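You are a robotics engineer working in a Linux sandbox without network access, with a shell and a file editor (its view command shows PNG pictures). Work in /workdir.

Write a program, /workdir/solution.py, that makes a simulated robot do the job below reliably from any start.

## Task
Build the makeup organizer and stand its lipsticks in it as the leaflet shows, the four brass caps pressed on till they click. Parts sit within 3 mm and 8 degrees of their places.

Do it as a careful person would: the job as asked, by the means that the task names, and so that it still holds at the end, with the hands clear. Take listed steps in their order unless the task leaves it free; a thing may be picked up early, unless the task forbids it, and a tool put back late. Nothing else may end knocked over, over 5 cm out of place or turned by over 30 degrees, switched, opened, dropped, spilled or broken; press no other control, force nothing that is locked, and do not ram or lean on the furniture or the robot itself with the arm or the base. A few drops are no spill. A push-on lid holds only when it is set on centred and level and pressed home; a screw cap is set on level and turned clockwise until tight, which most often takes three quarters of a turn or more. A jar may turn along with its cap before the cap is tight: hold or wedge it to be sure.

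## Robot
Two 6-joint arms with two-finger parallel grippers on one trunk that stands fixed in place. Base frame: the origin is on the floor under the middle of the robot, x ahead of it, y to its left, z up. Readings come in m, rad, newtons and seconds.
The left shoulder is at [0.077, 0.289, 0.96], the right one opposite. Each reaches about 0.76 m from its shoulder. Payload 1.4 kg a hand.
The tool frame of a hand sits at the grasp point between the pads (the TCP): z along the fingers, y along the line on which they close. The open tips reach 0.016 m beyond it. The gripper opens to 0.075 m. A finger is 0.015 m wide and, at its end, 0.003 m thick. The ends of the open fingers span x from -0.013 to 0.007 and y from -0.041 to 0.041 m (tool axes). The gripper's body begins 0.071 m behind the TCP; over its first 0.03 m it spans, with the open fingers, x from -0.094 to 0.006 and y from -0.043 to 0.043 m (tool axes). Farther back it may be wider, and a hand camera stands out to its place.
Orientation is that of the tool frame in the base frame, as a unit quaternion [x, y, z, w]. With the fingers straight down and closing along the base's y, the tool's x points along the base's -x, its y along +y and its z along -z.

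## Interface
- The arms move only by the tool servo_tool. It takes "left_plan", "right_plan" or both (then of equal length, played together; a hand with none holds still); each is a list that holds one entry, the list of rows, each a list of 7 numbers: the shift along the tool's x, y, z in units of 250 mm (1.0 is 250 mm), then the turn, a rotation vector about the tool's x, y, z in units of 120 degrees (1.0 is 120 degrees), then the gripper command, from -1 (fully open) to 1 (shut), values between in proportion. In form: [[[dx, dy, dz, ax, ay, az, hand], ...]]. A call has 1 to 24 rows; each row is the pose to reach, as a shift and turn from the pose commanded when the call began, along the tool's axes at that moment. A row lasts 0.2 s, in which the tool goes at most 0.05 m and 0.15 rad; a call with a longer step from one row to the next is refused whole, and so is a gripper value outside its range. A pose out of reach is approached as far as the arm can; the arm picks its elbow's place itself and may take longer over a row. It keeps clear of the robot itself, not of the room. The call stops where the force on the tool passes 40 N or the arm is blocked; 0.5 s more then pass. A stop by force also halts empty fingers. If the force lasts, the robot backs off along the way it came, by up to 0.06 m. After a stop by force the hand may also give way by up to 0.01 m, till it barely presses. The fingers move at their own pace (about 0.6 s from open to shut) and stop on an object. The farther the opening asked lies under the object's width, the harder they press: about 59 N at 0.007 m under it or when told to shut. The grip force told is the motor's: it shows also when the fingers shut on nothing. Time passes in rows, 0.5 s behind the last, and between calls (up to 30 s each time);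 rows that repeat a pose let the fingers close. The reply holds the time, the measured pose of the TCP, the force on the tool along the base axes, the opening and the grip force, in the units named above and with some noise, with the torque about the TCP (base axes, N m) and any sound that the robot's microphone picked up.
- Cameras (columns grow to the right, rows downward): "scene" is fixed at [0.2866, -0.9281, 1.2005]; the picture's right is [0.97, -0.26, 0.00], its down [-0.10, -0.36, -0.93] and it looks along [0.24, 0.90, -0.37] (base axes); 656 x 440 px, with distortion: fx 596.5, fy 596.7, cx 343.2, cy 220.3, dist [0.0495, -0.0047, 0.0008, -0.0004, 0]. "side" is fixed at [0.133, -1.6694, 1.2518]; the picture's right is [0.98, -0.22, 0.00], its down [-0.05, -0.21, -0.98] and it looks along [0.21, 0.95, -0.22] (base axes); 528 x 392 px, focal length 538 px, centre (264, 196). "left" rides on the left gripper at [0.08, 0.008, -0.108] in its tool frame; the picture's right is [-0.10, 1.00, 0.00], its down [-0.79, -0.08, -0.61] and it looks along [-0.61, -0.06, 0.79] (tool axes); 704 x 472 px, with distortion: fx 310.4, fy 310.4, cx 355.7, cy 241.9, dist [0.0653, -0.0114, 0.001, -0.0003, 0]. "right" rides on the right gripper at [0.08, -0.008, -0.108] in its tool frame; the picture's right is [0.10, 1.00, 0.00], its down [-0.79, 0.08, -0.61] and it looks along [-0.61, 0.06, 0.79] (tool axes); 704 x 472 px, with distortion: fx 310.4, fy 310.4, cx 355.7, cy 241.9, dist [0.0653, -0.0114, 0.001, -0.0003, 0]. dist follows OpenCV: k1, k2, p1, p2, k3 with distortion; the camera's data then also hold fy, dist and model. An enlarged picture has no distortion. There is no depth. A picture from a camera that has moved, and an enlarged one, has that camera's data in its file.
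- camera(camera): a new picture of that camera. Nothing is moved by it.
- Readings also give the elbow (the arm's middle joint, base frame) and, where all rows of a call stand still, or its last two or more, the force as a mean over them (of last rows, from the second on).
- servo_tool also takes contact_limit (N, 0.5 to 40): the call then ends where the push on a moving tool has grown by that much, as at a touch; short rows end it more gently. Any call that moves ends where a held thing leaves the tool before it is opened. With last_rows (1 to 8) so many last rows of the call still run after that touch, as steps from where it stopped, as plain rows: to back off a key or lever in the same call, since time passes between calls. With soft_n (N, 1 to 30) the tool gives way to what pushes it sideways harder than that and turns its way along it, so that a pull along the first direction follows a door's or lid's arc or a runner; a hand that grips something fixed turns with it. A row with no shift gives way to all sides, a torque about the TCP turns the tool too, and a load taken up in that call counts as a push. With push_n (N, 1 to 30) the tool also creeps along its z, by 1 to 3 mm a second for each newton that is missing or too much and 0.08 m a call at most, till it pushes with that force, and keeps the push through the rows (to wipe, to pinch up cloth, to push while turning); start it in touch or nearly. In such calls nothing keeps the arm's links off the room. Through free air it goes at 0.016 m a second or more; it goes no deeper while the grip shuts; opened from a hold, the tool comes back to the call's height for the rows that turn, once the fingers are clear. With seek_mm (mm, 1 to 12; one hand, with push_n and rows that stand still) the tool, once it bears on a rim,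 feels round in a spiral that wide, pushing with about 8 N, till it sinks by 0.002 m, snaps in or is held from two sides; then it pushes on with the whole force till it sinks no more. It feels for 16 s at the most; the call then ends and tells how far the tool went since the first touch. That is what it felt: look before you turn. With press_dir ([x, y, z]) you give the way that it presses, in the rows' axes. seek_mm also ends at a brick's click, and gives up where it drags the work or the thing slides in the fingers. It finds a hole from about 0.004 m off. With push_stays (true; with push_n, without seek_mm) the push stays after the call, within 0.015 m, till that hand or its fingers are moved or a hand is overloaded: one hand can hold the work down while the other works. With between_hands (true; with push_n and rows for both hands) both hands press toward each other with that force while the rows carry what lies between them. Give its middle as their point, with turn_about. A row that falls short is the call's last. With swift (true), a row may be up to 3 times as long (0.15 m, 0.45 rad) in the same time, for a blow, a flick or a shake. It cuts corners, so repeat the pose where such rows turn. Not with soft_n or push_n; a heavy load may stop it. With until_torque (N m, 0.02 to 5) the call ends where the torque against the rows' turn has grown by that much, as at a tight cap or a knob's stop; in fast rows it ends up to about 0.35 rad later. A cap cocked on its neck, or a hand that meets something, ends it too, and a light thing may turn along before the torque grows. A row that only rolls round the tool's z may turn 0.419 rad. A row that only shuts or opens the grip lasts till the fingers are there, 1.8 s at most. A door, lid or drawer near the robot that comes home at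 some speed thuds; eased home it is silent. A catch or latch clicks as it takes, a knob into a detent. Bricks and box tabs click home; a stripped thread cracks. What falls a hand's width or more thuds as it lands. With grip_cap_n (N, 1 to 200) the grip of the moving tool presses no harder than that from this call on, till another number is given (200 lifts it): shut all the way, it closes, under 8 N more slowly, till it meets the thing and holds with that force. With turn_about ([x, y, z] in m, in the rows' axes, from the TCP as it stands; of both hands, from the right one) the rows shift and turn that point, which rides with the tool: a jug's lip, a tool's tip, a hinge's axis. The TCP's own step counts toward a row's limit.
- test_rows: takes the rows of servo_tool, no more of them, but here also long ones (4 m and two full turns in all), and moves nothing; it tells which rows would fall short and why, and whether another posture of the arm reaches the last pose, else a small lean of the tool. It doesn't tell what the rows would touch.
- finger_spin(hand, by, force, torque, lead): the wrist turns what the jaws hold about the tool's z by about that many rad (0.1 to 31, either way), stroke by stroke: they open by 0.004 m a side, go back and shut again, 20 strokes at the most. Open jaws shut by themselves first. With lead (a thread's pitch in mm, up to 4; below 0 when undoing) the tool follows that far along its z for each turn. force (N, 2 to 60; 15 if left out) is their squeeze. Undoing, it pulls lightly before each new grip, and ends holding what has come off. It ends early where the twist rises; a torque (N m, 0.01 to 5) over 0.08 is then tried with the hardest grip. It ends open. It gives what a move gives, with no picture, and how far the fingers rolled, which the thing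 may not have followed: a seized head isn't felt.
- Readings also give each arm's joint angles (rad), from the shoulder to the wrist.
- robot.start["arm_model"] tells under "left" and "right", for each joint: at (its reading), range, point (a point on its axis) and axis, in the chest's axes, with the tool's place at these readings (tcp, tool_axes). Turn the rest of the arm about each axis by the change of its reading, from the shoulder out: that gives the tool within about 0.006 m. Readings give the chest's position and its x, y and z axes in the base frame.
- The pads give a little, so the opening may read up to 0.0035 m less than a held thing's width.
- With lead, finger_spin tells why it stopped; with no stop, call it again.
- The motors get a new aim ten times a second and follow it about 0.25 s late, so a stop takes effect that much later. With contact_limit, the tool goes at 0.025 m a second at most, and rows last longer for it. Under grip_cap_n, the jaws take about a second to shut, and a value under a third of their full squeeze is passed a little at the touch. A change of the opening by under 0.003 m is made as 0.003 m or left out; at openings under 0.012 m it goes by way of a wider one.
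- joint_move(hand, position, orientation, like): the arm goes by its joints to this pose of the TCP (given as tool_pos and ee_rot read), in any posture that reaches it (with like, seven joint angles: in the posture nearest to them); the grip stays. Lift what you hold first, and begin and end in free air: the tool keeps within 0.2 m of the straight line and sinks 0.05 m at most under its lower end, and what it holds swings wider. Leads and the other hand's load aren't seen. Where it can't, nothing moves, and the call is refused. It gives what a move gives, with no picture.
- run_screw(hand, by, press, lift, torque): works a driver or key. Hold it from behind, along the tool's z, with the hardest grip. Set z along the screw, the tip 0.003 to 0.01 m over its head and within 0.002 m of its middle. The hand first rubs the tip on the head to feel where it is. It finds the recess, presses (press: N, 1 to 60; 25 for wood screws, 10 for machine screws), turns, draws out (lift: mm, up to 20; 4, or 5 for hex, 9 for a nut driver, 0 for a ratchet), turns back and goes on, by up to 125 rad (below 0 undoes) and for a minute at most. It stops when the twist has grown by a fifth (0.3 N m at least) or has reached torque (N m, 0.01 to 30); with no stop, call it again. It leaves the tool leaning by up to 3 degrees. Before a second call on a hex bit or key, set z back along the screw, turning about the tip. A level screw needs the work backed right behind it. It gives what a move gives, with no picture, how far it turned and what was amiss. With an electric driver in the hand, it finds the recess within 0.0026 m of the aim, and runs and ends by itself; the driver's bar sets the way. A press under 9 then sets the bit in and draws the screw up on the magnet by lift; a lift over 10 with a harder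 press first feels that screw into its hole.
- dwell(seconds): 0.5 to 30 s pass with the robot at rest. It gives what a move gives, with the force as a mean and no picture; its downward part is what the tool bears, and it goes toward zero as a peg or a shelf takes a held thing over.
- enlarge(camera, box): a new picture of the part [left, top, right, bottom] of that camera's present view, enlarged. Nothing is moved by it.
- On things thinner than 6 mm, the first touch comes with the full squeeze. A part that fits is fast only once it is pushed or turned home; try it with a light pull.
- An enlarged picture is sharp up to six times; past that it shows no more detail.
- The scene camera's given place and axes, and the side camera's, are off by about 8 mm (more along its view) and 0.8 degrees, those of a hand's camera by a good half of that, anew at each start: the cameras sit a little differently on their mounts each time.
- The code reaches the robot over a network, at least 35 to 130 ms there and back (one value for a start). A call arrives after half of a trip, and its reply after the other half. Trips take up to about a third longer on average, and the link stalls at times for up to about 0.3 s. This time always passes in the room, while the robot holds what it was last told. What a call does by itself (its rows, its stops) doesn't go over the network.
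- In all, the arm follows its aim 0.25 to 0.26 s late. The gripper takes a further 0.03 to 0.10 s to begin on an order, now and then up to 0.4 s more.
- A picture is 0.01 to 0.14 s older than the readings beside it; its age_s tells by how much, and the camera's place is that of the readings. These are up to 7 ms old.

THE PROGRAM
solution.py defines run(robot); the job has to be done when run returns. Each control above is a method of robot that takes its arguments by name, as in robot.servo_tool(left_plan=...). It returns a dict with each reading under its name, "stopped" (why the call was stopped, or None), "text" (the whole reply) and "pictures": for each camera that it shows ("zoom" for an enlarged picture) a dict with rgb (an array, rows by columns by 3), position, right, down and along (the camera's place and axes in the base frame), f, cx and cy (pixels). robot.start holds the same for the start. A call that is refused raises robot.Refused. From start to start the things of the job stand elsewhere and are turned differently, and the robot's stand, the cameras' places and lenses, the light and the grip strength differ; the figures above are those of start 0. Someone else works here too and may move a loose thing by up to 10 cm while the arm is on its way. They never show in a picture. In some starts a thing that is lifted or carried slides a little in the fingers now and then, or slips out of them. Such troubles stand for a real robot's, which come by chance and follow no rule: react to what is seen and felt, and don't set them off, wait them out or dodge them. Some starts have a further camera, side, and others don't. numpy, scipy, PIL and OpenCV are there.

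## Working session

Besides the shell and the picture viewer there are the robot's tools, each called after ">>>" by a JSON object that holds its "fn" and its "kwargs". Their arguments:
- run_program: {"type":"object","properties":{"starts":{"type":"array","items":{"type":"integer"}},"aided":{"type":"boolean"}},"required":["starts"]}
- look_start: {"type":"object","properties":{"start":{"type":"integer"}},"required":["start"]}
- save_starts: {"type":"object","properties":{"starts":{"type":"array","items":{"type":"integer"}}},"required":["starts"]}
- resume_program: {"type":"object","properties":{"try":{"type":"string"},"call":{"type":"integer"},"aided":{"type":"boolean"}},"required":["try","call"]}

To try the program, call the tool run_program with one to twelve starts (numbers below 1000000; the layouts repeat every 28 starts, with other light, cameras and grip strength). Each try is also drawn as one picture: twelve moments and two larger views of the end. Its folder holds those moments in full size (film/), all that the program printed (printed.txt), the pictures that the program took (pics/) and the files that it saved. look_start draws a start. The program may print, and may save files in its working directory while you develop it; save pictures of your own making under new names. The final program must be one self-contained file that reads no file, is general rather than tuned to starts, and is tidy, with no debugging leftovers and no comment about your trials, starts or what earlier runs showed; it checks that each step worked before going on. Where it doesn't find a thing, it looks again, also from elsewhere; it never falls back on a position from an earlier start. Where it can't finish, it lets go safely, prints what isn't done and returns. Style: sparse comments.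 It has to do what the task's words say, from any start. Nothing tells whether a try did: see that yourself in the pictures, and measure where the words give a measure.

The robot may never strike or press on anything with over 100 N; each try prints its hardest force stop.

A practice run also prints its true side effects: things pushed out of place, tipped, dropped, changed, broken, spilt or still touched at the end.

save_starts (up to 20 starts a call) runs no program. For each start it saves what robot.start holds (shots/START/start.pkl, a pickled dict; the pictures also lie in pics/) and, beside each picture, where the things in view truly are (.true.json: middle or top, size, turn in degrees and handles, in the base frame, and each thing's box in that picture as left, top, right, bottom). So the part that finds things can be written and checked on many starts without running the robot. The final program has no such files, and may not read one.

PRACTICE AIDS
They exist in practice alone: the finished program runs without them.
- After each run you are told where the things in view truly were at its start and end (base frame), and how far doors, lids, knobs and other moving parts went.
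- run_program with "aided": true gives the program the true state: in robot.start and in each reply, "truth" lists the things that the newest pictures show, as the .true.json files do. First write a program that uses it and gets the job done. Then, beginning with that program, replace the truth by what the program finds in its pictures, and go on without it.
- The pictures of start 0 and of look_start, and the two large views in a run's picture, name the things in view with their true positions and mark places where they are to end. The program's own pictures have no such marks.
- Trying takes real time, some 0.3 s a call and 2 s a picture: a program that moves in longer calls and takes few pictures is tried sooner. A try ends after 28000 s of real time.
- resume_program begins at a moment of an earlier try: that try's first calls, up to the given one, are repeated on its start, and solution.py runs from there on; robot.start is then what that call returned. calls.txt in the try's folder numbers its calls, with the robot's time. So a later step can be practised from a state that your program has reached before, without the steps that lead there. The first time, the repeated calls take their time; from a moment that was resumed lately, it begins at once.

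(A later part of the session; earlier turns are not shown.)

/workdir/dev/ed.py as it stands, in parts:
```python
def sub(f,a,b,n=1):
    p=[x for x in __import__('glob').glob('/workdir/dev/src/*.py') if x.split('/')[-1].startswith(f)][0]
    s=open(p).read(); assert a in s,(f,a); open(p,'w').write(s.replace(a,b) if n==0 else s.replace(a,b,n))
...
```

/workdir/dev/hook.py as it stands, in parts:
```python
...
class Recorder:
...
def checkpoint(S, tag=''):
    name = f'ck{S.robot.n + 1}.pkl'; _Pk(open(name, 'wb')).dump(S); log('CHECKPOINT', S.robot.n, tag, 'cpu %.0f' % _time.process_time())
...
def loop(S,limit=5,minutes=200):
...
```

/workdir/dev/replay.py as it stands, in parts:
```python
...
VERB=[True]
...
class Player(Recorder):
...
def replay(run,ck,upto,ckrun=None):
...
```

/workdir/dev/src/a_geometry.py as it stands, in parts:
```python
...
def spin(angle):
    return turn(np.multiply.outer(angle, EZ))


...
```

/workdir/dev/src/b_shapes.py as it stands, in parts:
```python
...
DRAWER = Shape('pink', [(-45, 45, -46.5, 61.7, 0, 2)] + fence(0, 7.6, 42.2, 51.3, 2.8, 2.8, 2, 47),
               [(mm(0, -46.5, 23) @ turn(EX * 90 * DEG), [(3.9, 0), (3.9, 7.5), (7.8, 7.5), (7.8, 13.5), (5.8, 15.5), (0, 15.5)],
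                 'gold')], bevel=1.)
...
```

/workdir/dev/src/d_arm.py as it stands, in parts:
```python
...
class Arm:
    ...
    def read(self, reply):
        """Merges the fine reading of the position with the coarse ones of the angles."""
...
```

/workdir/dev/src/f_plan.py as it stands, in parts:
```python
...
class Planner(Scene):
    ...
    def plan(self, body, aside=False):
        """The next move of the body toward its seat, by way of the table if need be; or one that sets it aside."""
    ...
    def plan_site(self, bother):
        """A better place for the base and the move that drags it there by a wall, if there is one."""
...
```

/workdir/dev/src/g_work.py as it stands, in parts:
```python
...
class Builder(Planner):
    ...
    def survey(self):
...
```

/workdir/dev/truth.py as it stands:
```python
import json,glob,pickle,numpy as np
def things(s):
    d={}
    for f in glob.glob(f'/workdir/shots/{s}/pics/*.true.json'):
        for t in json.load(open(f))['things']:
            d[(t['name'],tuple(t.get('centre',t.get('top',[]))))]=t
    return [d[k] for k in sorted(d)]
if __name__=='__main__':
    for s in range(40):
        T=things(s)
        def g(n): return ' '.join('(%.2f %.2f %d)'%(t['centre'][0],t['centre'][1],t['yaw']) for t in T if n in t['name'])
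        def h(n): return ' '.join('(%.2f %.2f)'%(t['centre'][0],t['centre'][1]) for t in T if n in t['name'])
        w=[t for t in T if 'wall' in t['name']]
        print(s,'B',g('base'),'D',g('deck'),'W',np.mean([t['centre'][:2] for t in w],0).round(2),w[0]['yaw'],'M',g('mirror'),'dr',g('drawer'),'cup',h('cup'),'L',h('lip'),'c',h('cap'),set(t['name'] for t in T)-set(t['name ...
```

```bash
cd /workdir; cat dev/src/g_work.py
```

```text
# ---------------------------------------------------------------- the work

SURVEY = [(.33, .14, .98, -10, 0), (.5, .14, .98, -15, 18), (.5, .46, .98, 15, 18), (.33, .46, .98, 10, 0)]
SECOND_LOOKS = [(.58, .3, .99, 0, 35), (.52, .02, 1., -35, 33), (.5, .56, .98, 35, 25), (.42, .3, .94, 0, 5),
                (.38, .02, .96, -45, 10), (.6, .16, 1.02, -5, 42), (.3, .6, .97, 45, 5), (.27, .3, .95, 0, 0)]
HOMES = [(.06 + .29 * np.cos(a * DEG), .3 + .29 * np.sin(a * DEG), 1.01, a, 12) for a in (40, 60, 80, 100)]
IN_HAND = np.array([1, .15, 1, .5, 2, .5])


def station(arm, x, y, z, yaw, tilt):
    return tool_pose([x, y * arm.side, z], yaw * arm.side, tilt)


class Builder(Planner):
    def __init__(self, robot):
        super().__init__(robot)
        self.done, self.clicked, self.sited, self.drags = set(), set(), False, 0
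        self.move = None
        self.homes = [self.choose_home(arm) for arm in self.arms]

    def choose_home(self, arm):
        """The resting pose in which the arm hides least of the table from the scene camera."""
        X = np.stack(np.meshgrid(np.linspace(.38, .6, 8), np.linspace(-.25, .3, 16), TABLE + .08), -1).reshape(-1, 3)
        homes, eye = [station(arm, *home) for home in HOMES], self.fixed[0].pose()[:3, 3]
        return min(homes, key=lambda T: hidden(eye, X, [(None, *s, .01) for s in hand(T, OPEN)], arm.balls(arm.solve(T)[0])).sum())

    def go(self, arm, T):
        q, room = arm.solve(T)
        if room < -.035:
            raise Trouble(f'out of the {arm.name} arm\'s reach')
        if arm.lost:
            arm.take_command()
        arm.glide(self.route(arm, q), .7 if arm.held else 1)

    def retire(self, *arms):
        for arm in arms:
            home = self.homes[self.arms.index(arm)]
            if not arm.held and np.linalg.norm(arm.tool.pose()[:3, 3] - home[:3, 3]) > .05:
                self.go(arm, home)

    def other(self, arm):
        return self.arms[arm is self.arms[0]]

    def missing(self):
        return [b for b in self.bodies if b.parent is None and (not b.known or b.credit < 2) and b is not self.leaflet]

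    def search(self, stations, enough=True):
        """Looks over the table from one place after another, till each thing has been seen twice."""
        for arm in self.arms:
            for place in stations:
                if enough and not self.missing():
                    return
                self.retire(self.other(arm))
                arm.opening = OPEN * (arm.aligned < 2)
                try:
                    self.go(arm, station(arm, *place))
                except Trouble as trouble:
                    log('   ', trouble)
                    continue
                self.scan(arm.camera)

    def survey(self):
        self.search(SURVEY, False)
        self.retire(*self.arms)
        self.scan(self.fixed[0])
        for camera in self.fixed[1:]:
            self.look(camera)
        self.find_leaflet()
        for k in range(0, len(SECOND_LOOKS), 2):
            log('missing', [(b.name, b.known) for b in self.missing()])
            self.search(SECOND_LOOKS[k:k + 2])
            for body in self.missing():
                if k and body.shape is CAP:
                    body.known = False
        self.rack_heading = heading(self.racks[1].pose())

    def confirm(self, arm, body, points=None):
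        for _ in range(2):
            if body in self.look(arm.camera, points)[1]:
                return
            points = None
        raise Trouble(f'the {body.name} is not where it was')

    def follow(self, arm, body, points=None):
        """Checks that the part is still held, and sees how it lies in the fingers."""
        if not self.move.holding():
            raise Trouble(f'the {body.name} has slipped out')
        if body not in self.look(arm.camera, points)[1] and points is not None:
            self.look(arm.camera)

    def approach(self, arm, body, T, opening, rise):
        """Brings the open fingers to the pose T on the body."""
        self.retire(self.other(arm))
        arm.opening, planned = opening, body.pose() @ T
        self.go(arm, lifted(body.pose() @ T, rise))
        for _ in range(2):
            self.confirm(arm, body)
            change = twist(inv(planned) @ body.pose() @ T)
            if np.linalg.norm(change[:3]) > .012 or np.linalg.norm(change[3:]) > 7 * DEG and len(body.shape.boxes):
                raise Trouble(f'the {body.name} has moved')
            arm.line(lifted(body.pose() @ T, rise - .025))
        arm.settle(lifted(body.pose() @ T, rise - .025), PAD, 2.5 * MM)
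        arm.line(body.pose() @ T, pace=.2)
        return arm.settle(body.pose() @ T, PAD, 1.5 * MM)

    def pinch(self, move):
        arm, body, grips, self.move = move.arm, move.body, move.grips, move
        miss = self.approach(arm, body, move.T, move.opening, grips.rise[move.row])
        self.seen, reply = [], arm.grip(0, grips.squeeze)
        log('took', body.name, 'miss %.1f gap %.1f' % (miss / MM, arm.gap / MM), reply[arm.name + '_grasp_force'])
        if not move.holding():
            arm.grip(move.opening)
            raise Trouble(f'the fingers missed the {body.name}')

    def take(self, move):
        arm, body, G = move.arm, move.body, move.G_put
        self.pinch(move)
        support, before, skewed = body.parent, body.pose(), abs(heading(move.T @ inv(move.G))) / DEG
        body.attach(arm.tool)
        body.shift(move.T @ inv(move.G))
        if support is self.racks[1]:
            support.shift(inv(support.pose()) @ level(body.pose()) @ inv(level(before)) @ support.pose())
            support.blur(ON_TABLE * (1 + skewed / 6))
            body.blur([skewed / 6, 0, 0, 0, 0, 0])
        body.shift(move.G @ inv(G))
        body.blur([.7, 3, .7, 3, 1.5, 3], G)
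        fixed = [1, 3, 5] if len(body.shape.boxes) else [1, 3]
        H = adjoint(inv(G)) @ body.relative(arm.tool)[1]
        self.belief.observe(H[fixed], -twist(body.local @ G)[fixed], np.array([.5 * MM, DEG, DEG])[:len(fixed)])
        arm.held, arm.weight, body.play = body, move.grips.weight, (5 * IN_HAND, G)
        log('   in hand', twist(body.local @ G) / np.repeat([MM, DEG], 3))
        arm.line((body.pose() @ mm(0, 0, 30) if support else lifted(body.pose(), .03)) @ inv(body.local), pace=.2)
        body.blur(IN_HAND, G)
        self.follow(arm, body)
        log('   in hand', twist(body.local @ G) / np.repeat([MM, DEG], 3))

    def offset(self, body, seat):
        """Shift and turn of the body from its seat, in the seat's axes."""
        T = inv(seat.pose()) @ body.pose()
        return twist(inv(seat.axes) @ (T if len(body.shape.boxes) else T @ spin(-heading(T))) @ seat.axes)

    def second_view(self, body, points):
        """Refines the body's pose with the fixed camera that sees it best."""
        def shown(camera):
            others, balls = self.blockers()
            inside = (abs(camera.plain.project(apply(inv(camera.pose()), points)) / camera.plain.c - 1) < .9).all(1)
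            return (inside > hidden(camera.pose()[:3, 3], points, [o for o in others if o[0] is not body], balls)).mean()

        camera, saved = max(self.fixed, key=lambda c: shown(c) + .2 * (c is self.fixed[0])), self.belief.save()
        if shown(camera) > .2:
            if body not in self.look(camera, points)[1]:
                self.belief.restore(saved)

    def watch(self, arm, body, seat, close):
        body.blur(body.play[0] / 15, body.play[1])
        low = body.shape.hull * [1, 1, .5]
        points = np.vstack([apply(body.pose(), low), apply(seat.poses()[-1], low * 1.2)])
        self.follow(arm, body, points if close else None)
        log('   watch', self.offset(body, seat) / np.repeat([MM, DEG], 3), 'sd', body.spread(seat.parent))
        if close and seat.parent:
            self.second_view(body, points)
            log('   scene', self.offset(body, seat) / np.repeat([MM, DEG], 3), 'sd', body.spread(seat.parent))

    def insert(self, arm, body, seat):
        """Brings the held part into its seat, feeling about under a light push where it catches."""
        def aim(height, shift=(0, 0), yaw=0):
            return seat.pose() @ seat.axes @ pose([*shift, height]) @ inv(seat.axes) @ spin(yaw) @ inv(body.local)

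        inward, turns = -(seat.pose() @ seat.axes)[:3, 2], np.arange(1, 21) / 20
        for attempt in range(4):
            foot = apply(body.local, np.array([0, .06, .023]) * (body.shape is DRAWER))
            for _ in range(2):
                arm.line(aim(seat.mouth + 4 * MM), pace=.2)
                arm.settle(aim(seat.mouth + 4 * MM), foot, .8 * MM)
                self.watch(arm, body, seat, True)
                if np.linalg.norm(self.offset(body, seat)[:2]) < 1.5 * MM:
                    break
            arm.settle(aim(seat.mouth + 4 * MM), foot, .6 * MM, 4)
            height, stuck = seat.mouth + 2 * MM, 0
            while stuck < 4:
                goal = max(height - 6 * MM, seat.short - 1.5 * MM)
                if stuck:
                    radius = (1.5 + 1.5 * stuck) * MM * np.minimum(turns * 2, 1) * (turns < 1)
                    path = [aim(max(height - MM, goal), r * spin(a * 4 * np.pi)[:2, 0], r * 6 * np.sin(a * 6 * np.pi))
                            for r, a in zip(radius, turns)]
                    arm.play(arm.solve(np.array(path))[0], inward * (1 + .5 * stuck), foot, free=False)
                else:
                    arm.line(aim(goal), pace=.06, free=False)
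                before, height = height, self.offset(body, seat)[2]
                log('   insert', stuck, self.offset(body, seat) / np.repeat([MM, DEG], 3))
                if height < seat.short + (5 if body.shape in (CAP, DRAWER) else 1.2) * MM:
                    return
                stuck = 0 if before - height > (1.5 if stuck else 3.5) * MM else stuck + 1
            (seat.parent or body).blur(ON_TABLE * 1.5)
        raise Trouble(f'the {body.name} did not go in')

    def press(self, arm, cap, seat):
        """Pushes the held cap down its rod, harder and harder, till it clicks."""
        for force in (4, 7, 10, 13, 16, 20, 24):
            if 'snap' in self.sounds or 'click' in self.sounds:
                return self.clicked.add(cap)
            try:
                arm.play([arm.solve(seat.pose() @ inv(cap.local))[0]] * (6 if arm.lost else 3), -EZ * force, cap.local[:3, 3], free=False)
            except Stopped as stop:
                log('   ', stop)
            log('   press', force, self.offset(cap, seat) / np.repeat([MM, DEG], 3), self.sounds)
        raise Trouble('the cap did not click')

    def let_go(self, move):
        arm, body = move.arm, move.body
        arm.relax()
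        arm.held, arm.weight = None, 0.
        body.attach(move.seat.parent)
        arm.grip(move.grips.release[move.row])
        body.blur([1, 1, 1, 2, 2, 2])
        body.play = (np.array([3, 3, 3, 4, 4, 4]), I4) if body.parent else LOOSE
        self.base.blur(ON_TABLE * .7)
        arm.line(lifted(arm.tool.pose(), move.grips.rise[move.row]), pace=.25)

    def carry_out(self, move):
        """Makes the move, or the first of those that clear its way."""
        if move.in_way:
            self.reserved += move.ground()
            return self.set_aside(move.in_way)
        self.take(move)
        self.put_down(move)

    def put_down(self, move):
        arm, body, seat = move.arm, move.body, move.seat
        self.go(arm, seat.poses()[0] @ inv(body.local))
        self.watch(arm, body, seat, False)
        self.sounds = ''
        self.insert(arm, body, seat)
        if body.shape is CAP and seat.parent:
            self.press(arm, body, seat)
        self.let_go(move)
        if body in self.clicked:
            body.put(seat.parent, seat.T, .2)
        elif body not in self.look(arm.camera)[1]:
            self.look_for(body)
        log('placed', body.name, self.offset(body, seat) / np.repeat([MM, DEG], 3))
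        self.check(body)

    def set_aside(self, things):
        moves = []
        for body in things:
            try:
                moves.append(self.plan(body, True))
            except Trouble:
                continue
            if not moves[-1].in_way:
                break
        if not moves or len(self.reserved) > 90:
            raise Trouble(f'no room for the {things[0].name}')
        self.carry_out(moves[-1])

    def push_in(self, drawer):
        """Pushes a drawer home by its knob, with the fingers shut."""
        seat = self.seats[drawer]
        out = self.offset(drawer, seat)[2] / MM
        way = Seat(self.base, seat.T @ mm(0, 0, -1.2), way=[(0, -out - 10, 40), (0, -out - 10, 0), (0, 1, 0)])
        options = [(arm, *self.assess(arm, drawer, way, KNOB_PUSH)) for arm in self.arms]
        arm, cost, in_way = min(options, key=lambda option: option[1].min())
        if not np.isfinite(cost.min()):
            raise Trouble('no way to push the drawer in')
        row = cost.argmin()
        G = KNOB_PUSH.T[row, 0]
        log('push', arm.name, 'tilt %.0f' % (np.arccos(-G[2, 2]) / DEG), 'cost %.1f' % cost.min(), in_way[row, 0])
        if in_way[row, 0]:
            self.reserved += [apply(T @ G, PALM.hull) for T in way.poses()]
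            return self.set_aside(in_way[row, 0])
        self.move = Move(arm, drawer, row, G, G, 0)
        self.approach(arm, drawer, mm(0, -10, 0) @ G, 0, .04)
        arm.line(way.pose() @ mm(0, 2, 0) @ G, pace=.12, push=way.pose()[:3, 1] * min(1.5 + sum(drawer in f for f in self.failed), 4), point=PAD, free=False)
        log('   pushed', twist(inv(way.pose()) @ arm.tool.pose() @ inv(G)) / np.repeat([MM, DEG], 3))
        left = np.clip(-(inv(way.pose()) @ arm.tool.pose() @ inv(G))[1, 3], 0, out * MM)
        drawer.put(self.base, way.T @ pose(-EY * left), [.5, 1.5, .1, .1, .1, .4])
        drawer.play = (.5, 8, .1, .1, .1, .4), I4
        self.base.blur(ON_TABLE * 2)
        arm.line(way.pose() @ pose(-EY * (left + .015)) @ G, way.pose() @ pose([0, -left - .02, .045]) @ G, pace=.25)
        self.look(arm.camera)
        self.second_view(drawer, apply(drawer.pose(), DRAWER.hull))
        log('   drawer', self.offset(drawer, seat) / np.repeat([MM, DEG], 3), drawer.spread(self.base))
        if self.offset(drawer, seat)[2] > 1.8 * MM:
            raise Trouble('the drawer is not shut')
        drawer.put(self.base, way.T, .3)
        self.check(drawer)

    def make_site(self):
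        """One move toward having the base where the arms can work on it; False if none is needed."""
        move, path = self.plan_site(2 + 3 * self.drags) or (None, self.base.pose()[None])
        if not move and len(self.family(self.base)) == 1:
            return False
        in_way = self.shut_in(path[-1]) + list(move.in_way if move else ())
        if in_way:
            self.reserved += [apply(path, BASE.hull).reshape(-1, 3), apply(path[-1], WORKSPACE)] + (move.ground() if move else [])
            self.set_aside(in_way)
        elif move:
            self.drag_base(move, path)
        self.sited = not in_way and not move
        return not self.sited

    def drag_base(self, move, path):
        arm, base = move.arm, self.base
        self.pinch(move)
        tool, way = inv(base.pose()) @ arm.tool.pose(), unit(path[-1, :3, 3] - path[0, :3, 3])
        base.attach(arm.tool)
        try:
            arm.line(*path[1:] @ tool, pace=.15, push=way * 4.5 - EZ * 1.5, point=PAD, free=False)
            log('dragged', twist(inv(path[-1]) @ base.pose()) / np.repeat([MM, DEG], 3))
            arm.relax()
        finally:
            T = level(base.pose())
            base.put(None, lifted(T, path[0, 2, 3] - T[2, 3]), [6, 6, 3, .5, .5, 4])
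            move.body.blur(np.multiply(IN_SLOT, move.body is not base))
            arm.grip(move.opening)
            arm.line(lifted(arm.tool.pose(), move.grips.rise[move.row]), pace=.25)
        self.reserved, self.drags = [], self.drags + 1
        self.confirm(arm, base)
        self.look(self.fixed[0])
        log('base at', base.pose()[:3, 3], heading(base.pose()) / DEG)

    def check(self, body):
        """Counts a part as done if it was seen in its seat."""
        seat = self.seats[body]
        d = self.offset(body, seat)
        if body.parent is seat.parent and abs(d[:2]).max() < (4.5 if body.shape in LIPSTICKS else 3) * MM and abs(d[2]) < 2.2 * MM \
                and abs(d[3:]).max() < 7 * DEG and (body.shape is not CAP or body in self.clicked):
            self.done.add(body)
            self.reserved, body.play = [], None

    def advance(self, todo):
        """One move toward the seats of the parts of a step."""
        if not self.sited and self.deck.parent is None and self.make_site():
            return
        for body in todo:
            if body.shape is DRAWER and body.parent is self.base:
                return self.push_in(body)
        pairs = [(todo[0], todo[0])]
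        if len(todo) > 1:
            take = {b: np.array([self.assess(arm, b)[0].min(1) for arm in self.arms]) for b in todo}
            put = {b: np.array([self.assess(arm, b, self.seats[b])[0].min(1) for arm in self.arms]) for b in todo}
            loose = [b for b in todo if b not in self.family(self.base)]
            pairs = [(a, b) for a in todo for b in todo if a is b or a.shape is b.shape and a in loose and b in loose]
            pairs.sort(key=lambda p: min((take[p[0]] + put[p[1]]).min(), take[p[0]].min() + put[p[1]].min() + 5) - 3 * (p[0] is self.lipsticks[1]))
        for body, owner in pairs[:4]:
            self.seats[body], self.seats[owner] = self.seats[owner], self.seats[body]
            try:
                move = self.plan(body)
            except Trouble:
                self.seats[body], self.seats[owner] = self.seats[owner], self.seats[body]
                continue
            return self.carry_out(move)
        raise Trouble(f'no way to move the {todo[0].name}')

    def look_for(self, body):
        """Looks at the body's last place from several sides, and then all over the table."""
        for arm, T in itertools.islice(self.viewpoints(body), 3):
            self.retire(self.other(arm))
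            arm.opening = OPEN
            self.go(arm, T)
            view, seen = self.look(arm.camera)
            if body in seen or (not body.known or self.gone(view, body)) and body.parent is None and self.find(view, body):
                return
        if body.known and body.parent and not self.gone(view, body):
            return
        self.lose(body)
        self.search(SURVEY + SECOND_LOOKS)

    def lose(self, body):
        body.attach(None)
        body.play = LOOSE
        self.done.discard(body)
        for b in self.family(body):
            b.known = False

    def recover(self):
        """Frees the hand after a move that went wrong, and finds out where the part is."""
        move, self.reserved = self.move, []
        arm, body = move.arm, move.body
        self.failed.append((arm, body, move.row))
        self.sounds = ''
        if arm.lost:
            arm.take_command()
        if arm.held and move.holding():
            way = move.seat.poses()
            if np.linalg.norm(body.pose()[:3, 3] - way[-1, :3, 3]) < np.linalg.norm(way[0, :3, 3] - way[-1, :3, 3]):
                arm.line(*way[[len(way) - 3, 0]] @ inv(body.local), pace=.15, free=False)
            move.seat, move.returns = move.origin, move.returns + 1
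            self.put_down(move) if move.returns < 3 else self.let_go(move)
        elif arm.held:
            arm.held, arm.weight = None, 0.
            self.lose(body)
            self.look_for(body)
        elif body not in self.seen:
            self.look_for(body)
        if body in self.seats:
            self.check(body)

    def todo(self):
        return next(filter(None, ([b for b in step if b not in self.done] for step in self.steps)), [])

    def next_move(self):
        if self.move:
            self.recover()
        elif any(not b.known for b in self.todo() + [self.base]):
            self.search(SURVEY + SECOND_LOOKS)
            if any(not b.known for b in self.todo() + [self.base]):
                raise Trouble('a part is not to be found')
        else:
            self.advance(self.todo())
        self.move = None
```

```bash
cd /workdir; cat dev/hook.py; cat dev/sim.py; cat dev/build.sh dev/l.sh dev/ed.py
```

```text
# ---- development harness (not part of the final program)
import os as _os, pickle as _pickle, time as _time, zlib as _zlib
np.set_printoptions(precision=2, suppress=True, linewidth=220)
class Recorder:
    def __init__(s, robot):
        s.robot, s.start, s.Refused, s.n = robot, robot.start, robot.Refused, 0
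        s.file = open('tape.pkl', 'wb'); s.keep('start', {}, robot.start)
    def keep(s, name, kw, r):
        if isinstance(r, dict):
            r = dict(r); r['pictures'] = {c: {**p, 'rgb': cv2.imencode('.png', p['rgb'], [cv2.IMWRITE_PNG_COMPRESSION, 1])[1]} for c, p in r['pictures'].items()}
        _pickle.dump((name, kw, r), s.file); s.file.flush()
    def __getattr__(s, name):
        def call(**kw):
            try: r = getattr(s.robot, name)(**kw)
            except s.Refused as e: s.keep(name, kw, str(e)); log('REFUSED', name, e); raise
            s.n += 1; s.keep(name, kw, r)
            if 'truth' in r: s.truth = r['truth']
            if r.get('stopped') or r.get('heard') not in (None,'','snap'): log('EVENT',s.n,r.get('time_s'),r.get('stopped'),'|',r.get('heard'))
            return r
        return call
_log = []
def log(*a):
    if not _log: _log.append(open('log.txt', 'w'))
    print(*a, file=_log[0], flush=True)
class _Pk(_pickle.Pickler):
    def persistent_id(s, o):
        if isinstance(o, Recorder): return 'robot'
        if isinstance(o, type) and globals().get(o.__name__) is o: return ('g', o.__name__)
        if isinstance(o, Shape): return ('l', LIPSTICKS.index(o)) if o in LIPSTICKS else ('g', [k for k, v in globals().items() if v is o][0])
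        if isinstance(o, View): return ('v', o.f, tuple(o.c), o.w, o.h)
def checkpoint(S, tag=''):
    name = f'ck{S.robot.n + 1}.pkl'; _Pk(open(name, 'wb')).dump(S); log('CHECKPOINT', S.robot.n, tag, 'cpu %.0f' % _time.process_time())
def restore(path, robot):
    class U(_pickle.Unpickler):
        def persistent_load(s, p):
            if p == 'robot': return robot
            if p[0] == 'v':
                v = View.__new__(View); v.f, v.c, v.w, v.h = p[1], np.array(p[2]), p[3], p[4]; return v
            return globals()[p[1]] if p[0] == 'g' else LIPSTICKS[p[1]]
    return U(open(path, 'rb')).load()
_look = Scene.look; _shots = [0]
def _look2(S, camera, points=None):
    view, seen = _look(S, camera, points); _shots[0] += 1
    if isinstance(S.robot, Recorder):
        im = view.image.astype(np.uint8)[..., ::-1].copy(); known = [b for b in S.bodies if b.known]
        f = Fit(view, [b for b in known if b in seen or b.parent is not None or b.shape.radius > .1], S.blockers)
        if f.bodies: f.sample()
        if f.count:
            f.linearise(); o, w = view.match(f.u, f.normal, f.rim, f.colours, 1.2 * max(1, view.f * MM / np.median(f.depth) / 5))
            for u, k in zip(f.u, w): cv2.circle(im, tuple(np.rint(u * 8).astype(int)), 6, (0, 255, 0) if k > .4 else (0, 0, 255), -1, cv2.LINE_AA, 3)
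        cv2.imwrite('o%03d.jpg' % S.robot.n, im); log('  picture', S.robot.n)
    return view, seen
Scene.look = _look2
_digest = Scene.digest
def _digest2(S, view):
    if type(S.robot) is not Recorder: return _digest(S, view)
    import io; buf = io.BytesIO(); g, S.glimpses = S.glimpses, []; _Pk(buf).dump(S); S.glimpses = g
    at = _log[0].tell() if _log else 0; seen = _digest(S, view)
    text = open('log.txt').read()[at:] if _log else ''
    if any(w in text for w in ('refit', 'missed', 'faint')) or any(a.held and a.held not in seen for a in S.arms) or S.move and S.move.body not in seen:
        open('snap%d.pkl' % S.robot.n, 'wb').write(buf.getvalue())
    return seen
Scene.digest = _digest2
def load(path,robot):
    S=restore('/workdir/runs/'+path,robot); robot.n=int(path.split('ck')[1][:-4])-1
    class R: start=tape0(path.split('/')[0])
    F=Builder(R)
    for k,v in F.__dict__.items(): S.__dict__.setdefault(k,v)
    for a,b in zip(S.arms,F.arms):
        for k,v in b.__dict__.items(): a.__dict__.setdefault(k,v)
    return S,F
def tape0(run):
    r=_pickle.load(open('/workdir/shots/0/start.pkl','rb')); return r
def reseat(S,F):
    m=dict(zip(F.bodies,S.bodies)); S.seats={m[b]:s for b,s in F.seats.items()}
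    for s in S.seats.values(): s.parent=m[s.parent]
    S.steps=[[m[b] for b in st] for st in F.steps]
def loop(S,limit=5,minutes=200):
    n=idle=0; t0=_time.time(); skipped=[]
    while (S.todo() or S.move) and _time.time()-t0<minutes*60 and not _os.path.exists('/workdir/STOP'):
        before=len(S.done)
        try: S.next_move(); checkpoint(S)
        except Trouble as t: log('TROUBLE',t); print('TROUBLE',t); n+=1
        idle+=1
        if len(S.done)>before: n=idle=0
        if (n>=limit or idle>22) and not any(a.held for a in S.arms) or n>limit+3:
            todo=S.todo(); log('SKIP',[b.name for b in todo]); print('SKIP',[b.name for b in todo]); n=idle=0; S.move=None; S.reserved=[]
            if not todo or todo[0] in S.walls+[S.deck] or any(a.held for a in S.arms): break
            skipped+=todo; S.done|=set(todo)
    try: S.retire(*S.arms)
    except Trouble as t: log('TROUBLE',t)
    for b,s in S.seats.items(): log('END',b.name,b in S.done and b not in skipped,S.offset(b,s)/np.repeat([MM,DEG],3) if b.parent is s.parent else '')
    print('not done:',[b.name for b in S.seats if b not in S.done or b in skipped])
# kinematic dry run of the whole job: perfect arms, perfect sight
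exec(open('/workdir/dev/fake.py').read())
import time
ns['log']=lambda *a: LOG.append(' '.join(map(str,a)))
LOG=[]
def play(a,path,*x,**k): a.reading=a.q=np.array(path)[-1]; [setattr(l,'joint',turn(ax*t)) for l,ax,t in zip(a.links,a.axes,a.q-ZERO)]; a.gap=a.opening if not a.held else a.gap; a.scene.sounds+='snap'; return {}
def grip(a,o,s=None): a.opening=o; a.gap=o or a.scene.width; return {a.name+'_grasp_force':0}
Arm.play=play; Arm.grip=grip; Arm.relax=lambda a:None; Arm.take_command=lambda a:None
Scene.look=lambda S,c,p=None:(None,S.bodies)
_p=Builder.pinch
def pinch(S,m): S.width=m.grips.width[m.row]; _p(S,m)
Builder.pinch=pinch
_l=Builder.let_go
def let_go(S,m):
    _l(S,m); m.body.put(m.seat.parent,m.seat.T@m.seat.way[-1],0)
Builder.let_go=let_go
def dry(S,verbose=False):
    del LOG[:]; t=time.time(); S.rack_heading=heading(S.racks[1].pose()); R0=S.racks[1].pose(); err=''
    for a in S.arms: a.lost=False; play(a,[a.solve(station(a,*HOMES[0]))[0]])
    for n in range(60):
        todo=[b for st in S.steps for b in st if b.known and b not in S.done]
        if not todo: break
        st=[st for st in S.steps if todo[0] in st][0]
        try: S.advance([b for b in todo if b in st])
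        except Trouble as e: err=str(e); break
    else: err='endless'
    L=[l for l in LOG if l.startswith(('plan','site','push '))]
    if verbose: print('\n'.join(L))
    B=S.base.pose(); d=inv(R0)@S.racks[1].pose()
    worst=max([(float(l.split('cost ')[1].split()[0])+float(l.split('cost ')[1].split()[1]),l[5:14]) for l in L if l.startswith('plan') and l.endswith('seat []')] or [(0,'')])
    return '%-34s moves %d parks %d drags %d base %.2f %.2f %d rack %d mm %d deg worst %.1f %s  %.0fs'%(err or 'ok',n,sum('park' in l and l.endswith('[]') for l in L),sum(l.startswith('dragged') for l in LOG),*B[:2,3],heading(B)/DEG,np.linalg.norm(apply(d,EX*.02)-EX*.02)/MM,heading(d)/DEG,*worst,time.time()-t)
from collections import Counter
def why(S):
    todo=[b for st in S.steps for b in st if b.known and b not in S.done]
    for b in [b for st in S.steps if todo[0] in st for b in st if b in todo]:
        for a in S.arms:
            if a.held: print('   holding',a.name,a.tool.pose()[:3,3]); continue
            for seat in (None,S.seats[b]):
                c,w=S.assess(a,b,seat); print('   ',b.name,b.pose()[:2,3] if not seat else 'seat',a.name,'min %.1f'%c.min(),'n',len(w),dict(Counter(getattr(t,'name',t) for v in w.values() for t in set(v))))
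if __name__=='__main__':
    for s in [int(a) for a in sys.argv[1:] if a[0]!='-']:
        S=scene(s); S.leaflet.put(None,pose([max(.76,S.base.pose()[0,3]+.17),S.base.pose()[1,3],.745])@spin(-np.pi/2)@LEANING,0); S.leaflet.known=True
        r=dry(S,'-v' in sys.argv); print(s,r,flush=True)
        if r[:2]!='ok': print('\n'.join([l for l in LOG if l.startswith('site')][-2:])); why(S)
cd /workdir; cat dev/src/*.py dev/hook.py ${1:-/tmp/e.py} > solution.py; python -c "
import time; t=time.time(); exec(open('/workdir/solution.py').read()); print('built',time.time()-t)"
grep -v "guess\|sense\|  look\|picture\|in hand\|fingers" /workdir/runs/$1*/log.txt | cut -c1-190
def sub(f,a,b,n=1):
    p=[x for x in __import__('glob').glob('/workdir/dev/src/*.py') if x.split('/')[-1].startswith(f)][0]
    s=open(p).read(); assert a in s,(f,a); open(p,'w').write(s.replace(a,b) if n==0 else s.replace(a,b,n))
def cut(f,a,b,new):
    p=[x for x in __import__('glob').glob('/workdir/dev/src/*.py') if x.split('/')[-1].startswith(f)][0]
    s=open(p).read(); i=s.index(a); j=s.index(b,i+1) if b else len(s); open(p,'w').write(s[:i]+new+s[j:])
```

```bash
cd /workdir; cat dev/fake.py; cat dev/replay.py; ls runs; ls runs/020*; ls pics; cat shots/16/pics/*scene*.true.json | head -c 1500
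```

```text
# builds a scene from the true start positions, for offline planning
import sys,pickle; sys.path.insert(0,'/workdir/dev')
from core import *
from truth import things
ns=load_src(); ns['log']=lambda *a:None; globals().update({k:v for k,v in ns.items() if not k.startswith('__')})
def scene(s):
    class R: start=pickle.load(open(f'/workdir/shots/{s}/start.pkl','rb'))
    S=Builder(R); T=things(s); g=lambda n:[t for t in T if n in t['name']]
    def put(b,t,off=(0,0,0)):
        b.put(None,pose([*t['centre'][:2],TABLE])@spin(t['yaw']*DEG)@mm(*off),0); b.known=True; b.credit=2
    put(S.base,g('base')[0]); put(S.deck,g('deck')[0]); put(S.cup,g('cup')[0])
    for b,t in zip(S.drawers,g('drawer')): put(b,t)
    for b in S.lipsticks:
        for t in g(b.name.split()[0]+' lip'): put(b,t)
    for b,t in zip(S.caps,g('cap')): put(b,t)
    w=np.mean([t['centre'][:2] for t in g('wall')],0); sh=np.mean([t['centre'][:2] for t in g('short')],0); d=sh-w
    S.racks[0].put(None,pose([*w,TABLE])@spin(np.arctan2(d[1],d[0]))@mm(-45,0,0),0)
    m=np.array(g('mirror')[0]['centre'][:2]); l=np.array(g('long')[0]['centre'][:2]); d=m-l
    S.racks[1].put(None,pose([*l,TABLE])@spin(np.arctan2(d[1],d[0])),0)
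    for r in S.racks:
        for b in S.family(r): b.known=True; b.credit=2
    S.bare[:]=(GRID[...,0]>.28)&(GRID[...,0]<.9)&(abs(GRID[...,1])<.72)
    for a in S.arms: a.note(a.solve(station(a,*HOMES[0]))[0])
    return S
# replay(run, ck, upto): state after checkpoint ck, fed with the tape; the program's calls are matched loosely
import sys,pickle,os
os.makedirs('/tmp/rp',exist_ok=True); os.chdir('/tmp/rp')
import glob
src=''.join(open(f).read() for f in sorted(glob.glob('/workdir/dev/src/*.py')))+open('/workdir/dev/hook.py').read()
exec(compile(src,'all','exec'))
def log(*a):
    if VERB[0]: print(*[str(x)[:230] for x in a])
VERB=[True]
class Halt(Exception): pass
def read_tape(run):
    f=open(f'/workdir/runs/{run}/tape.pkl','rb')
    while True:
        try: yield pickle.load(f)
        except EOFError: return
def decode(r):
    r=dict(r); r['pictures']={c:{**p,'rgb':cv2.imdecode(p['rgb'],1)} for c,p in r['pictures'].items()}; return r
class Player(Recorder):
    Refused=type('R',(Exception,),{})
    def __init__(s,run,n,upto):
        last=int(open(f'/workdir/runs/{run}/calls.txt').read().split('\n')[-1].split()[0] or 0) if False else int(open(f'/workdir/runs/{run}/calls.txt').read().strip().split('\n')[-1].split()[0])
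        T=[t for t in read_tape(run) if not isinstance(t[2],str)]
        s.start=decode(T[0][2]); s.T=T[1:]; s.off=last-len(s.T); s.n,s.upto,s.last=n,upto,None
    def __getattr__(s,name):
        def call(**kw):
            pic=name in('camera','enlarge')
            while True:
                nm,k,r=s.T[s.n-s.off]
                if (nm in('camera','enlarge'))==pic: break
                if not pic: return s.last
                s.n+=1; s.last=r
                for a in s.S.arms: a.read(r)
            s.n+=1
            if pic and k['camera']!=kw['camera']: print('MISMATCH',s.n,k,kw); s.n-=1; raise Halt()
            if not pic: s.last=r
            return decode(r)
        return call
def replay(run,ck,upto,ckrun=None):
    R=Player(run,ck-1,upto); S,F=load(f'{ckrun or run}/ck{ck}.pkl',R); R.S=S; S.move=None
    sh=Scene.shoot
    def shoot(S,c,p=None):
        v=sh(S,c,p)
        if R.n>=upto: S.view=v; raise Halt()
        return v
    Scene.shoot=shoot
    try:
        while True:
            try: S.next_move()
            except Trouble as t: log('TROUBLE',t)
    except Halt: pass
    Scene.shoot=sh
    return S,S.view
def show(S,view,bodies,name='/tmp/m.png',k=2):
    im=cv2.resize(view.image.astype(np.uint8)[...,::-1],None,fx=k,fy=k,interpolation=cv2.INTER_CUBIC); f=Fit(view,bodies,S.blockers); f.sample(); f.linearise()
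    o,w=view.match(f.u,f.normal,f.rim,f.colours,1.2*max(1,view.f*MM/np.median(f.depth)/5))
    for u,x in zip(f.u,w): cv2.circle(im,tuple(np.rint(((u+.5)*k-.5)*8).astype(int)),8,(0,255,0) if x>.4 else (0,0,255),-1,cv2.LINE_AA,3)
    if name: cv2.imwrite(name,im)
    return im
003_start10
004_start0
005_start0
005_start28
006_start0
007_start0
007_start15
007_start3
007_start4
008_start10
008_start15
009_start1
009_start11
009_start12
009_start20
009_start21
009_start4
009_start6
009_start7
010_start0
010_start2
011_start0
012_start0
013_start0
014_start0
015_start0
016_start0
017_start0
018_start0
019_start0
020_start0
calls.txt
ck1008.pkl
ck1024.pkl
ck1034.pkl
ck1065.pkl
ck1098.pkl
ck1141.pkl
ck1182.pkl
ck1189.pkl
ck1194.pkl
ck1233.pkl
ck1273.pkl
ck1313.pkl
ck598.pkl
ck634.pkl
ck648.pkl
ck660.pkl
ck670.pkl
ck682.pkl
ck694.pkl
ck722.pkl
ck804.pkl
ck816.pkl
ck830.pkl
ck844.pkl
ck856.pkl
ck871.pkl
ck888.pkl
ck904.pkl
ck915.pkl
ck929.pkl
ck944.pkl
ck973.pkl
ck996.pkl
film
film.png
log.txt
o1000.jpg
o1005.jpg
o1006.jpg
o1012.jpg
o1014.jpg
o1015.jpg
o1021.jpg
o1022.jpg
o1025.jpg
o1026.jpg
o1031.jpg
o1033.jpg
o1035.jpg
o1037.jpg
o1045.jpg
o1048.jpg
o1053.jpg
o1064.jpg
o1066.jpg
o1068.jpg
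o1074.jpg
o1077.jpg
o1082.jpg
o1083.jpg
o1097.jpg
o1099.jpg
o1101.jpg
o1108.jpg
o1111.jpg
o1116.jpg
o1117.jpg
o1122.jpg
o1123.jpg
o1140.jpg
o1142.jpg
o1144.jpg
o1154.jpg
o1157.jpg
o1162.jpg
o1163.jpg
o1164.jpg
o1176.jpg
o1177.jpg
o1179.jpg
o1181.jpg
o1184.jpg
o1185.jpg
o1188.jpg
o1190.jpg
o1191.jpg
o1193.jpg
o1195.jpg
o1196.jpg
o1200.jpg
o1202.jpg
o1207.jpg
o1210.jpg
o1214.jpg
o1215.jpg
o1216.jpg
o1232.jpg
o1234.jpg
o1236.jpg
o1241.jpg
o1244.jpg
o1249.jpg
o1250.jpg
o1251.jpg
o1267.jpg
o1268.jpg
o1272.jpg
o1274.jpg
o1276.jpg
o1281.jpg
o1285.jpg
o1290.jpg
o1291.jpg
o1294.jpg
o1295.jpg
o1296.jpg
o1312.jpg
o556.jpg
o558.jpg
o564.jpg
o567.jpg
o572.jpg
o573.jpg
o578.jpg
o579.jpg
o580.jpg
o601.jpg
o603.jpg
o608.jpg
o611.jpg
o614.jpg
o615.jpg
o633.jpg
o638.jpg
o640.jpg
o646.jpg
o652.jpg
o653.jpg
o655.jpg
o659.jpg
o661.jpg
o663.jpg
o668.jpg
o671.jpg
o673.jpg
o680.jpg
o683.jpg
o685.jpg
o691.jpg
o692.jpg
o697.jpg
o699.jpg
o704.jpg
o707.jpg
o712.jpg
o721.jpg
o723.jpg
o725.jpg
o733.jpg
o736.jpg
o740.jpg
o741.jpg
o742.jpg
o754.jpg
o755.jpg
o756.jpg
o761.jpg
o762.jpg
o763.jpg
o778.jpg
o779.jpg
o780.jpg
o783.jpg
o784.jpg
o803.jpg
o806.jpg
o808.jpg
o813.jpg
o814.jpg
o817.jpg
o819.jpg
o827.jpg
o828.jpg
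o831.jpg
o833.jpg
o841.jpg
o842.jpg
o845.jpg
o847.jpg
o853.jpg
o854.jpg
o857.jpg
o859.jpg
o868.jpg
o869.jpg
o872.jpg
o874.jpg
o885.jpg
o886.jpg
o889.jpg
o891.jpg
o901.jpg
o902.jpg
o905.jpg
o907.jpg
o912.jpg
o913.jpg
o916.jpg
o918.jpg
o926.jpg
o927.jpg
o930.jpg
o932.jpg
o941.jpg
o942.jpg
o945.jpg
o947.jpg
o962.jpg
o967.jpg
o972.jpg
o977.jpg
o979.jpg
o980.jpg
o985.jpg
o990.jpg
o995.jpg
o998.jpg
pics
printed.txt
solution.py
tape.pkl
{"time_s": 0.0, "things": [{"name": "organizer base", "centre": [0.584, 0.004, 0.78], "size": [0.27, 0.13, 0.08], "yaw": -87.0, "tilt": 0, "foot_top_z": [0.74, 0.82], "box": [345, 195, 404, 293]}, {"name": "bamboo wall panel", "centre": [0.529, -0.218, 0.773], "size": [0.008, 0.11, 0.056], "yaw": -87.0, "tilt": 0, "foot_top_z": [0.745, 0.801], "box": [315, 297, 369, 314]}, {"name": "bamboo wall panel", "centre": [0.531, -0.263, 0.773], "size": [0.008, 0.11, 0.056], "yaw": -87.0, "tilt": 0, "foot_top_z": [0.745, 0.801], "box": [313, 313, 369, 332]}, {"name": "bamboo wall panel", "centre": [0.534, -0.308, 0.773], "size": [0.008, 0.11, 0.056], "yaw": -87.0, "tilt": 0, "foot_top_z": [0.745, 0.801], "box": [311, 329, 368, 353]}, {"name": "organizer deck", "centre": [0.744, 0.395, 0.755], "size": [0.27, 0.13, 0.03], "yaw": -98.0, "tilt": 0, "foot_top_z": [0.74, 0.77], "box": [409, 141, 465, 199]}, {"name": "small pink drawer", "centre": [0.462, 0.406, 0.763], "size": [0.09, 0.124, 0.047], "yaw": -62.0, "tilt": 0, "foot_top_z": [0.74, 0.787], "box": [321, 137, 367, 172]}, {"name": "small pink drawer", "centre": [0.443, 0.231, 0.763], "size": [0.09, 0.124, 0.047], "yaw": 174.0, "tilt": 0, "foot_top_z": [0.74, 0.787], "box": [305, 170, 347, 210]}, {"name": "long divider", "centre": [0.665, -0.296, 0.762], "size": [0.003, 0.083, 0.034], "yaw": -39.0, "tilt":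 0, "foot_top_z": [0.745, 0.779], "box": [391, 345, 401, 364]}, {"name": "short divider", "centre": [0.536, -0.348, 0.762], "size"
```

View /workdir/start0/pics/000_scene.png

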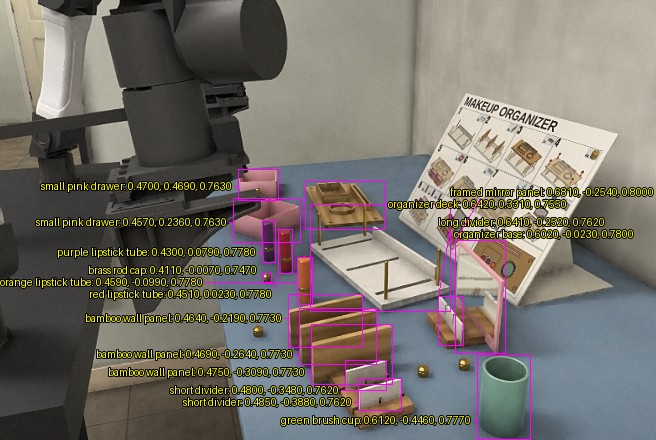

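```bash
cd /workdir; grep CHECKPOINT runs/020_start0/log.txt | sed -n '1p;$p'; grep CHECKPOINT runs/015_start0/log.txt | sed -n '1p;$p'; tail -3 runs/020_start0/calls.txt | cut -c1-200; du -sh runs; df -h /workdir | tail -1; sh dev/l.sh 020 | grep -n -i "mirror" | head -40; head -5 solution.py; env | grep -i thread
```

```text
CHECKPOINT 597  cpu 10
CHECKPOINT 1312  cpu 247
CHECKPOINT 46  cpu 14
CHECKPOINT 459  cpu 128
1312 2343.8 s camera
1313 2350.4 s servo_tool
1314 2351.8 s servo_tool
962M	runs
/dev/vda        252G  2.9G   79G   4% /
48:   refit mirror rack
49:   refit mirror
162:   refit mirror rack
167:   refit mirror rack
180:   refit mirror rack
186:   refit mirror rack
205:   refit mirror
259:plan mirror right row 140 tilt 69 skew 0 16 cost 2.8 2.0 4.8 seat []
260:TROUBLE the mirror is not where it was
262:plan mirror right row 85 tilt 75 skew 0 16 cost 2.5 2.4 4.8 seat []
263:TROUBLE the mirror is not where it was
265:plan mirror right row 84 tilt 69 skew 0 16 cost 2.6 1.7 4.3 seat []
266:TROUBLE the mirror is not where it was
267:SKIP ['mirror']
299:   refit mirror rack
330:END mirror False 
"""Builds the makeup organizer of the leaflet and stands the lipsticks in it.

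One Kalman filter holds the errors of the arms and cameras and the poses of all things. It is fed by fitting the
things' edges to the pictures. Grasps, regrasps and paths are planned on that model, and each step is checked in it.
"""
```

```bash
cd /workdir; cat > /tmp/p.py <<'E'
from ed import *
sub('g','''r * spin(a * 4 * np.pi)[:2, 0], r * 6''','''r * spin(a * 4 * np.pi)[:2, 0] * reach, r * 6''')
sub('g','''        for attempt in range(4):
            foot =''','''        reach = (1, .2) if body.shape is DRAWER and seat.parent else (1, 1)
        for attempt in range(4):
            foot =''')
E
PYTHONPATH=dev python /tmp/p.py
sed -i "s/'cpu %.0f' % _time.process_time())/'cpu %.0f' % _time.process_time(), 'rss', __import__('resource').getrusage(0).ru_maxrss\/\/1024)/" dev/hook.py
cat > /tmp/e.py <<'E'
def run(robot):
    cv2.setNumThreads(1)
    robot=Recorder(robot); S=Builder(robot); S.survey(); checkpoint(S); loop(S,4,130)
E
sh dev/build.sh
cat > /tmp/m.py <<'E'
exec(open('/workdir/dev/replay.py').read())
import resource
VERB[0]=False
print(resource.getrusage(0).ru_maxrss//1024)
R=Player('009_start4',0,0); S=Builder(R); R.S=S
try: S.survey()
except Exception as e: print(repr(e))
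print(resource.getrusage(0).ru_maxrss//1024)
S.plan_site(2); print(resource.getrusage(0).ru_maxrss//1024)
S.plan(S.deck); print(resource.getrusage(0).ru_maxrss//1024)
S.plan(S.long); print(resource.getrusage(0).ru_maxrss//1024)
E
python /tmp/m.py
```

```text
built 1.1178133487701416
103
IndexError('list index out of range')
791
1087
1087Traceback (most recent call last):
  File "/tmp/m.py", line 11, in <module>
    S.plan(S.long); print(resource.getrusage(0).ru_maxrss//1024)
    ~~~~~~^^^^^^^^
  File "all", line 1460, in plan
Trouble: no way to move the long divider
```

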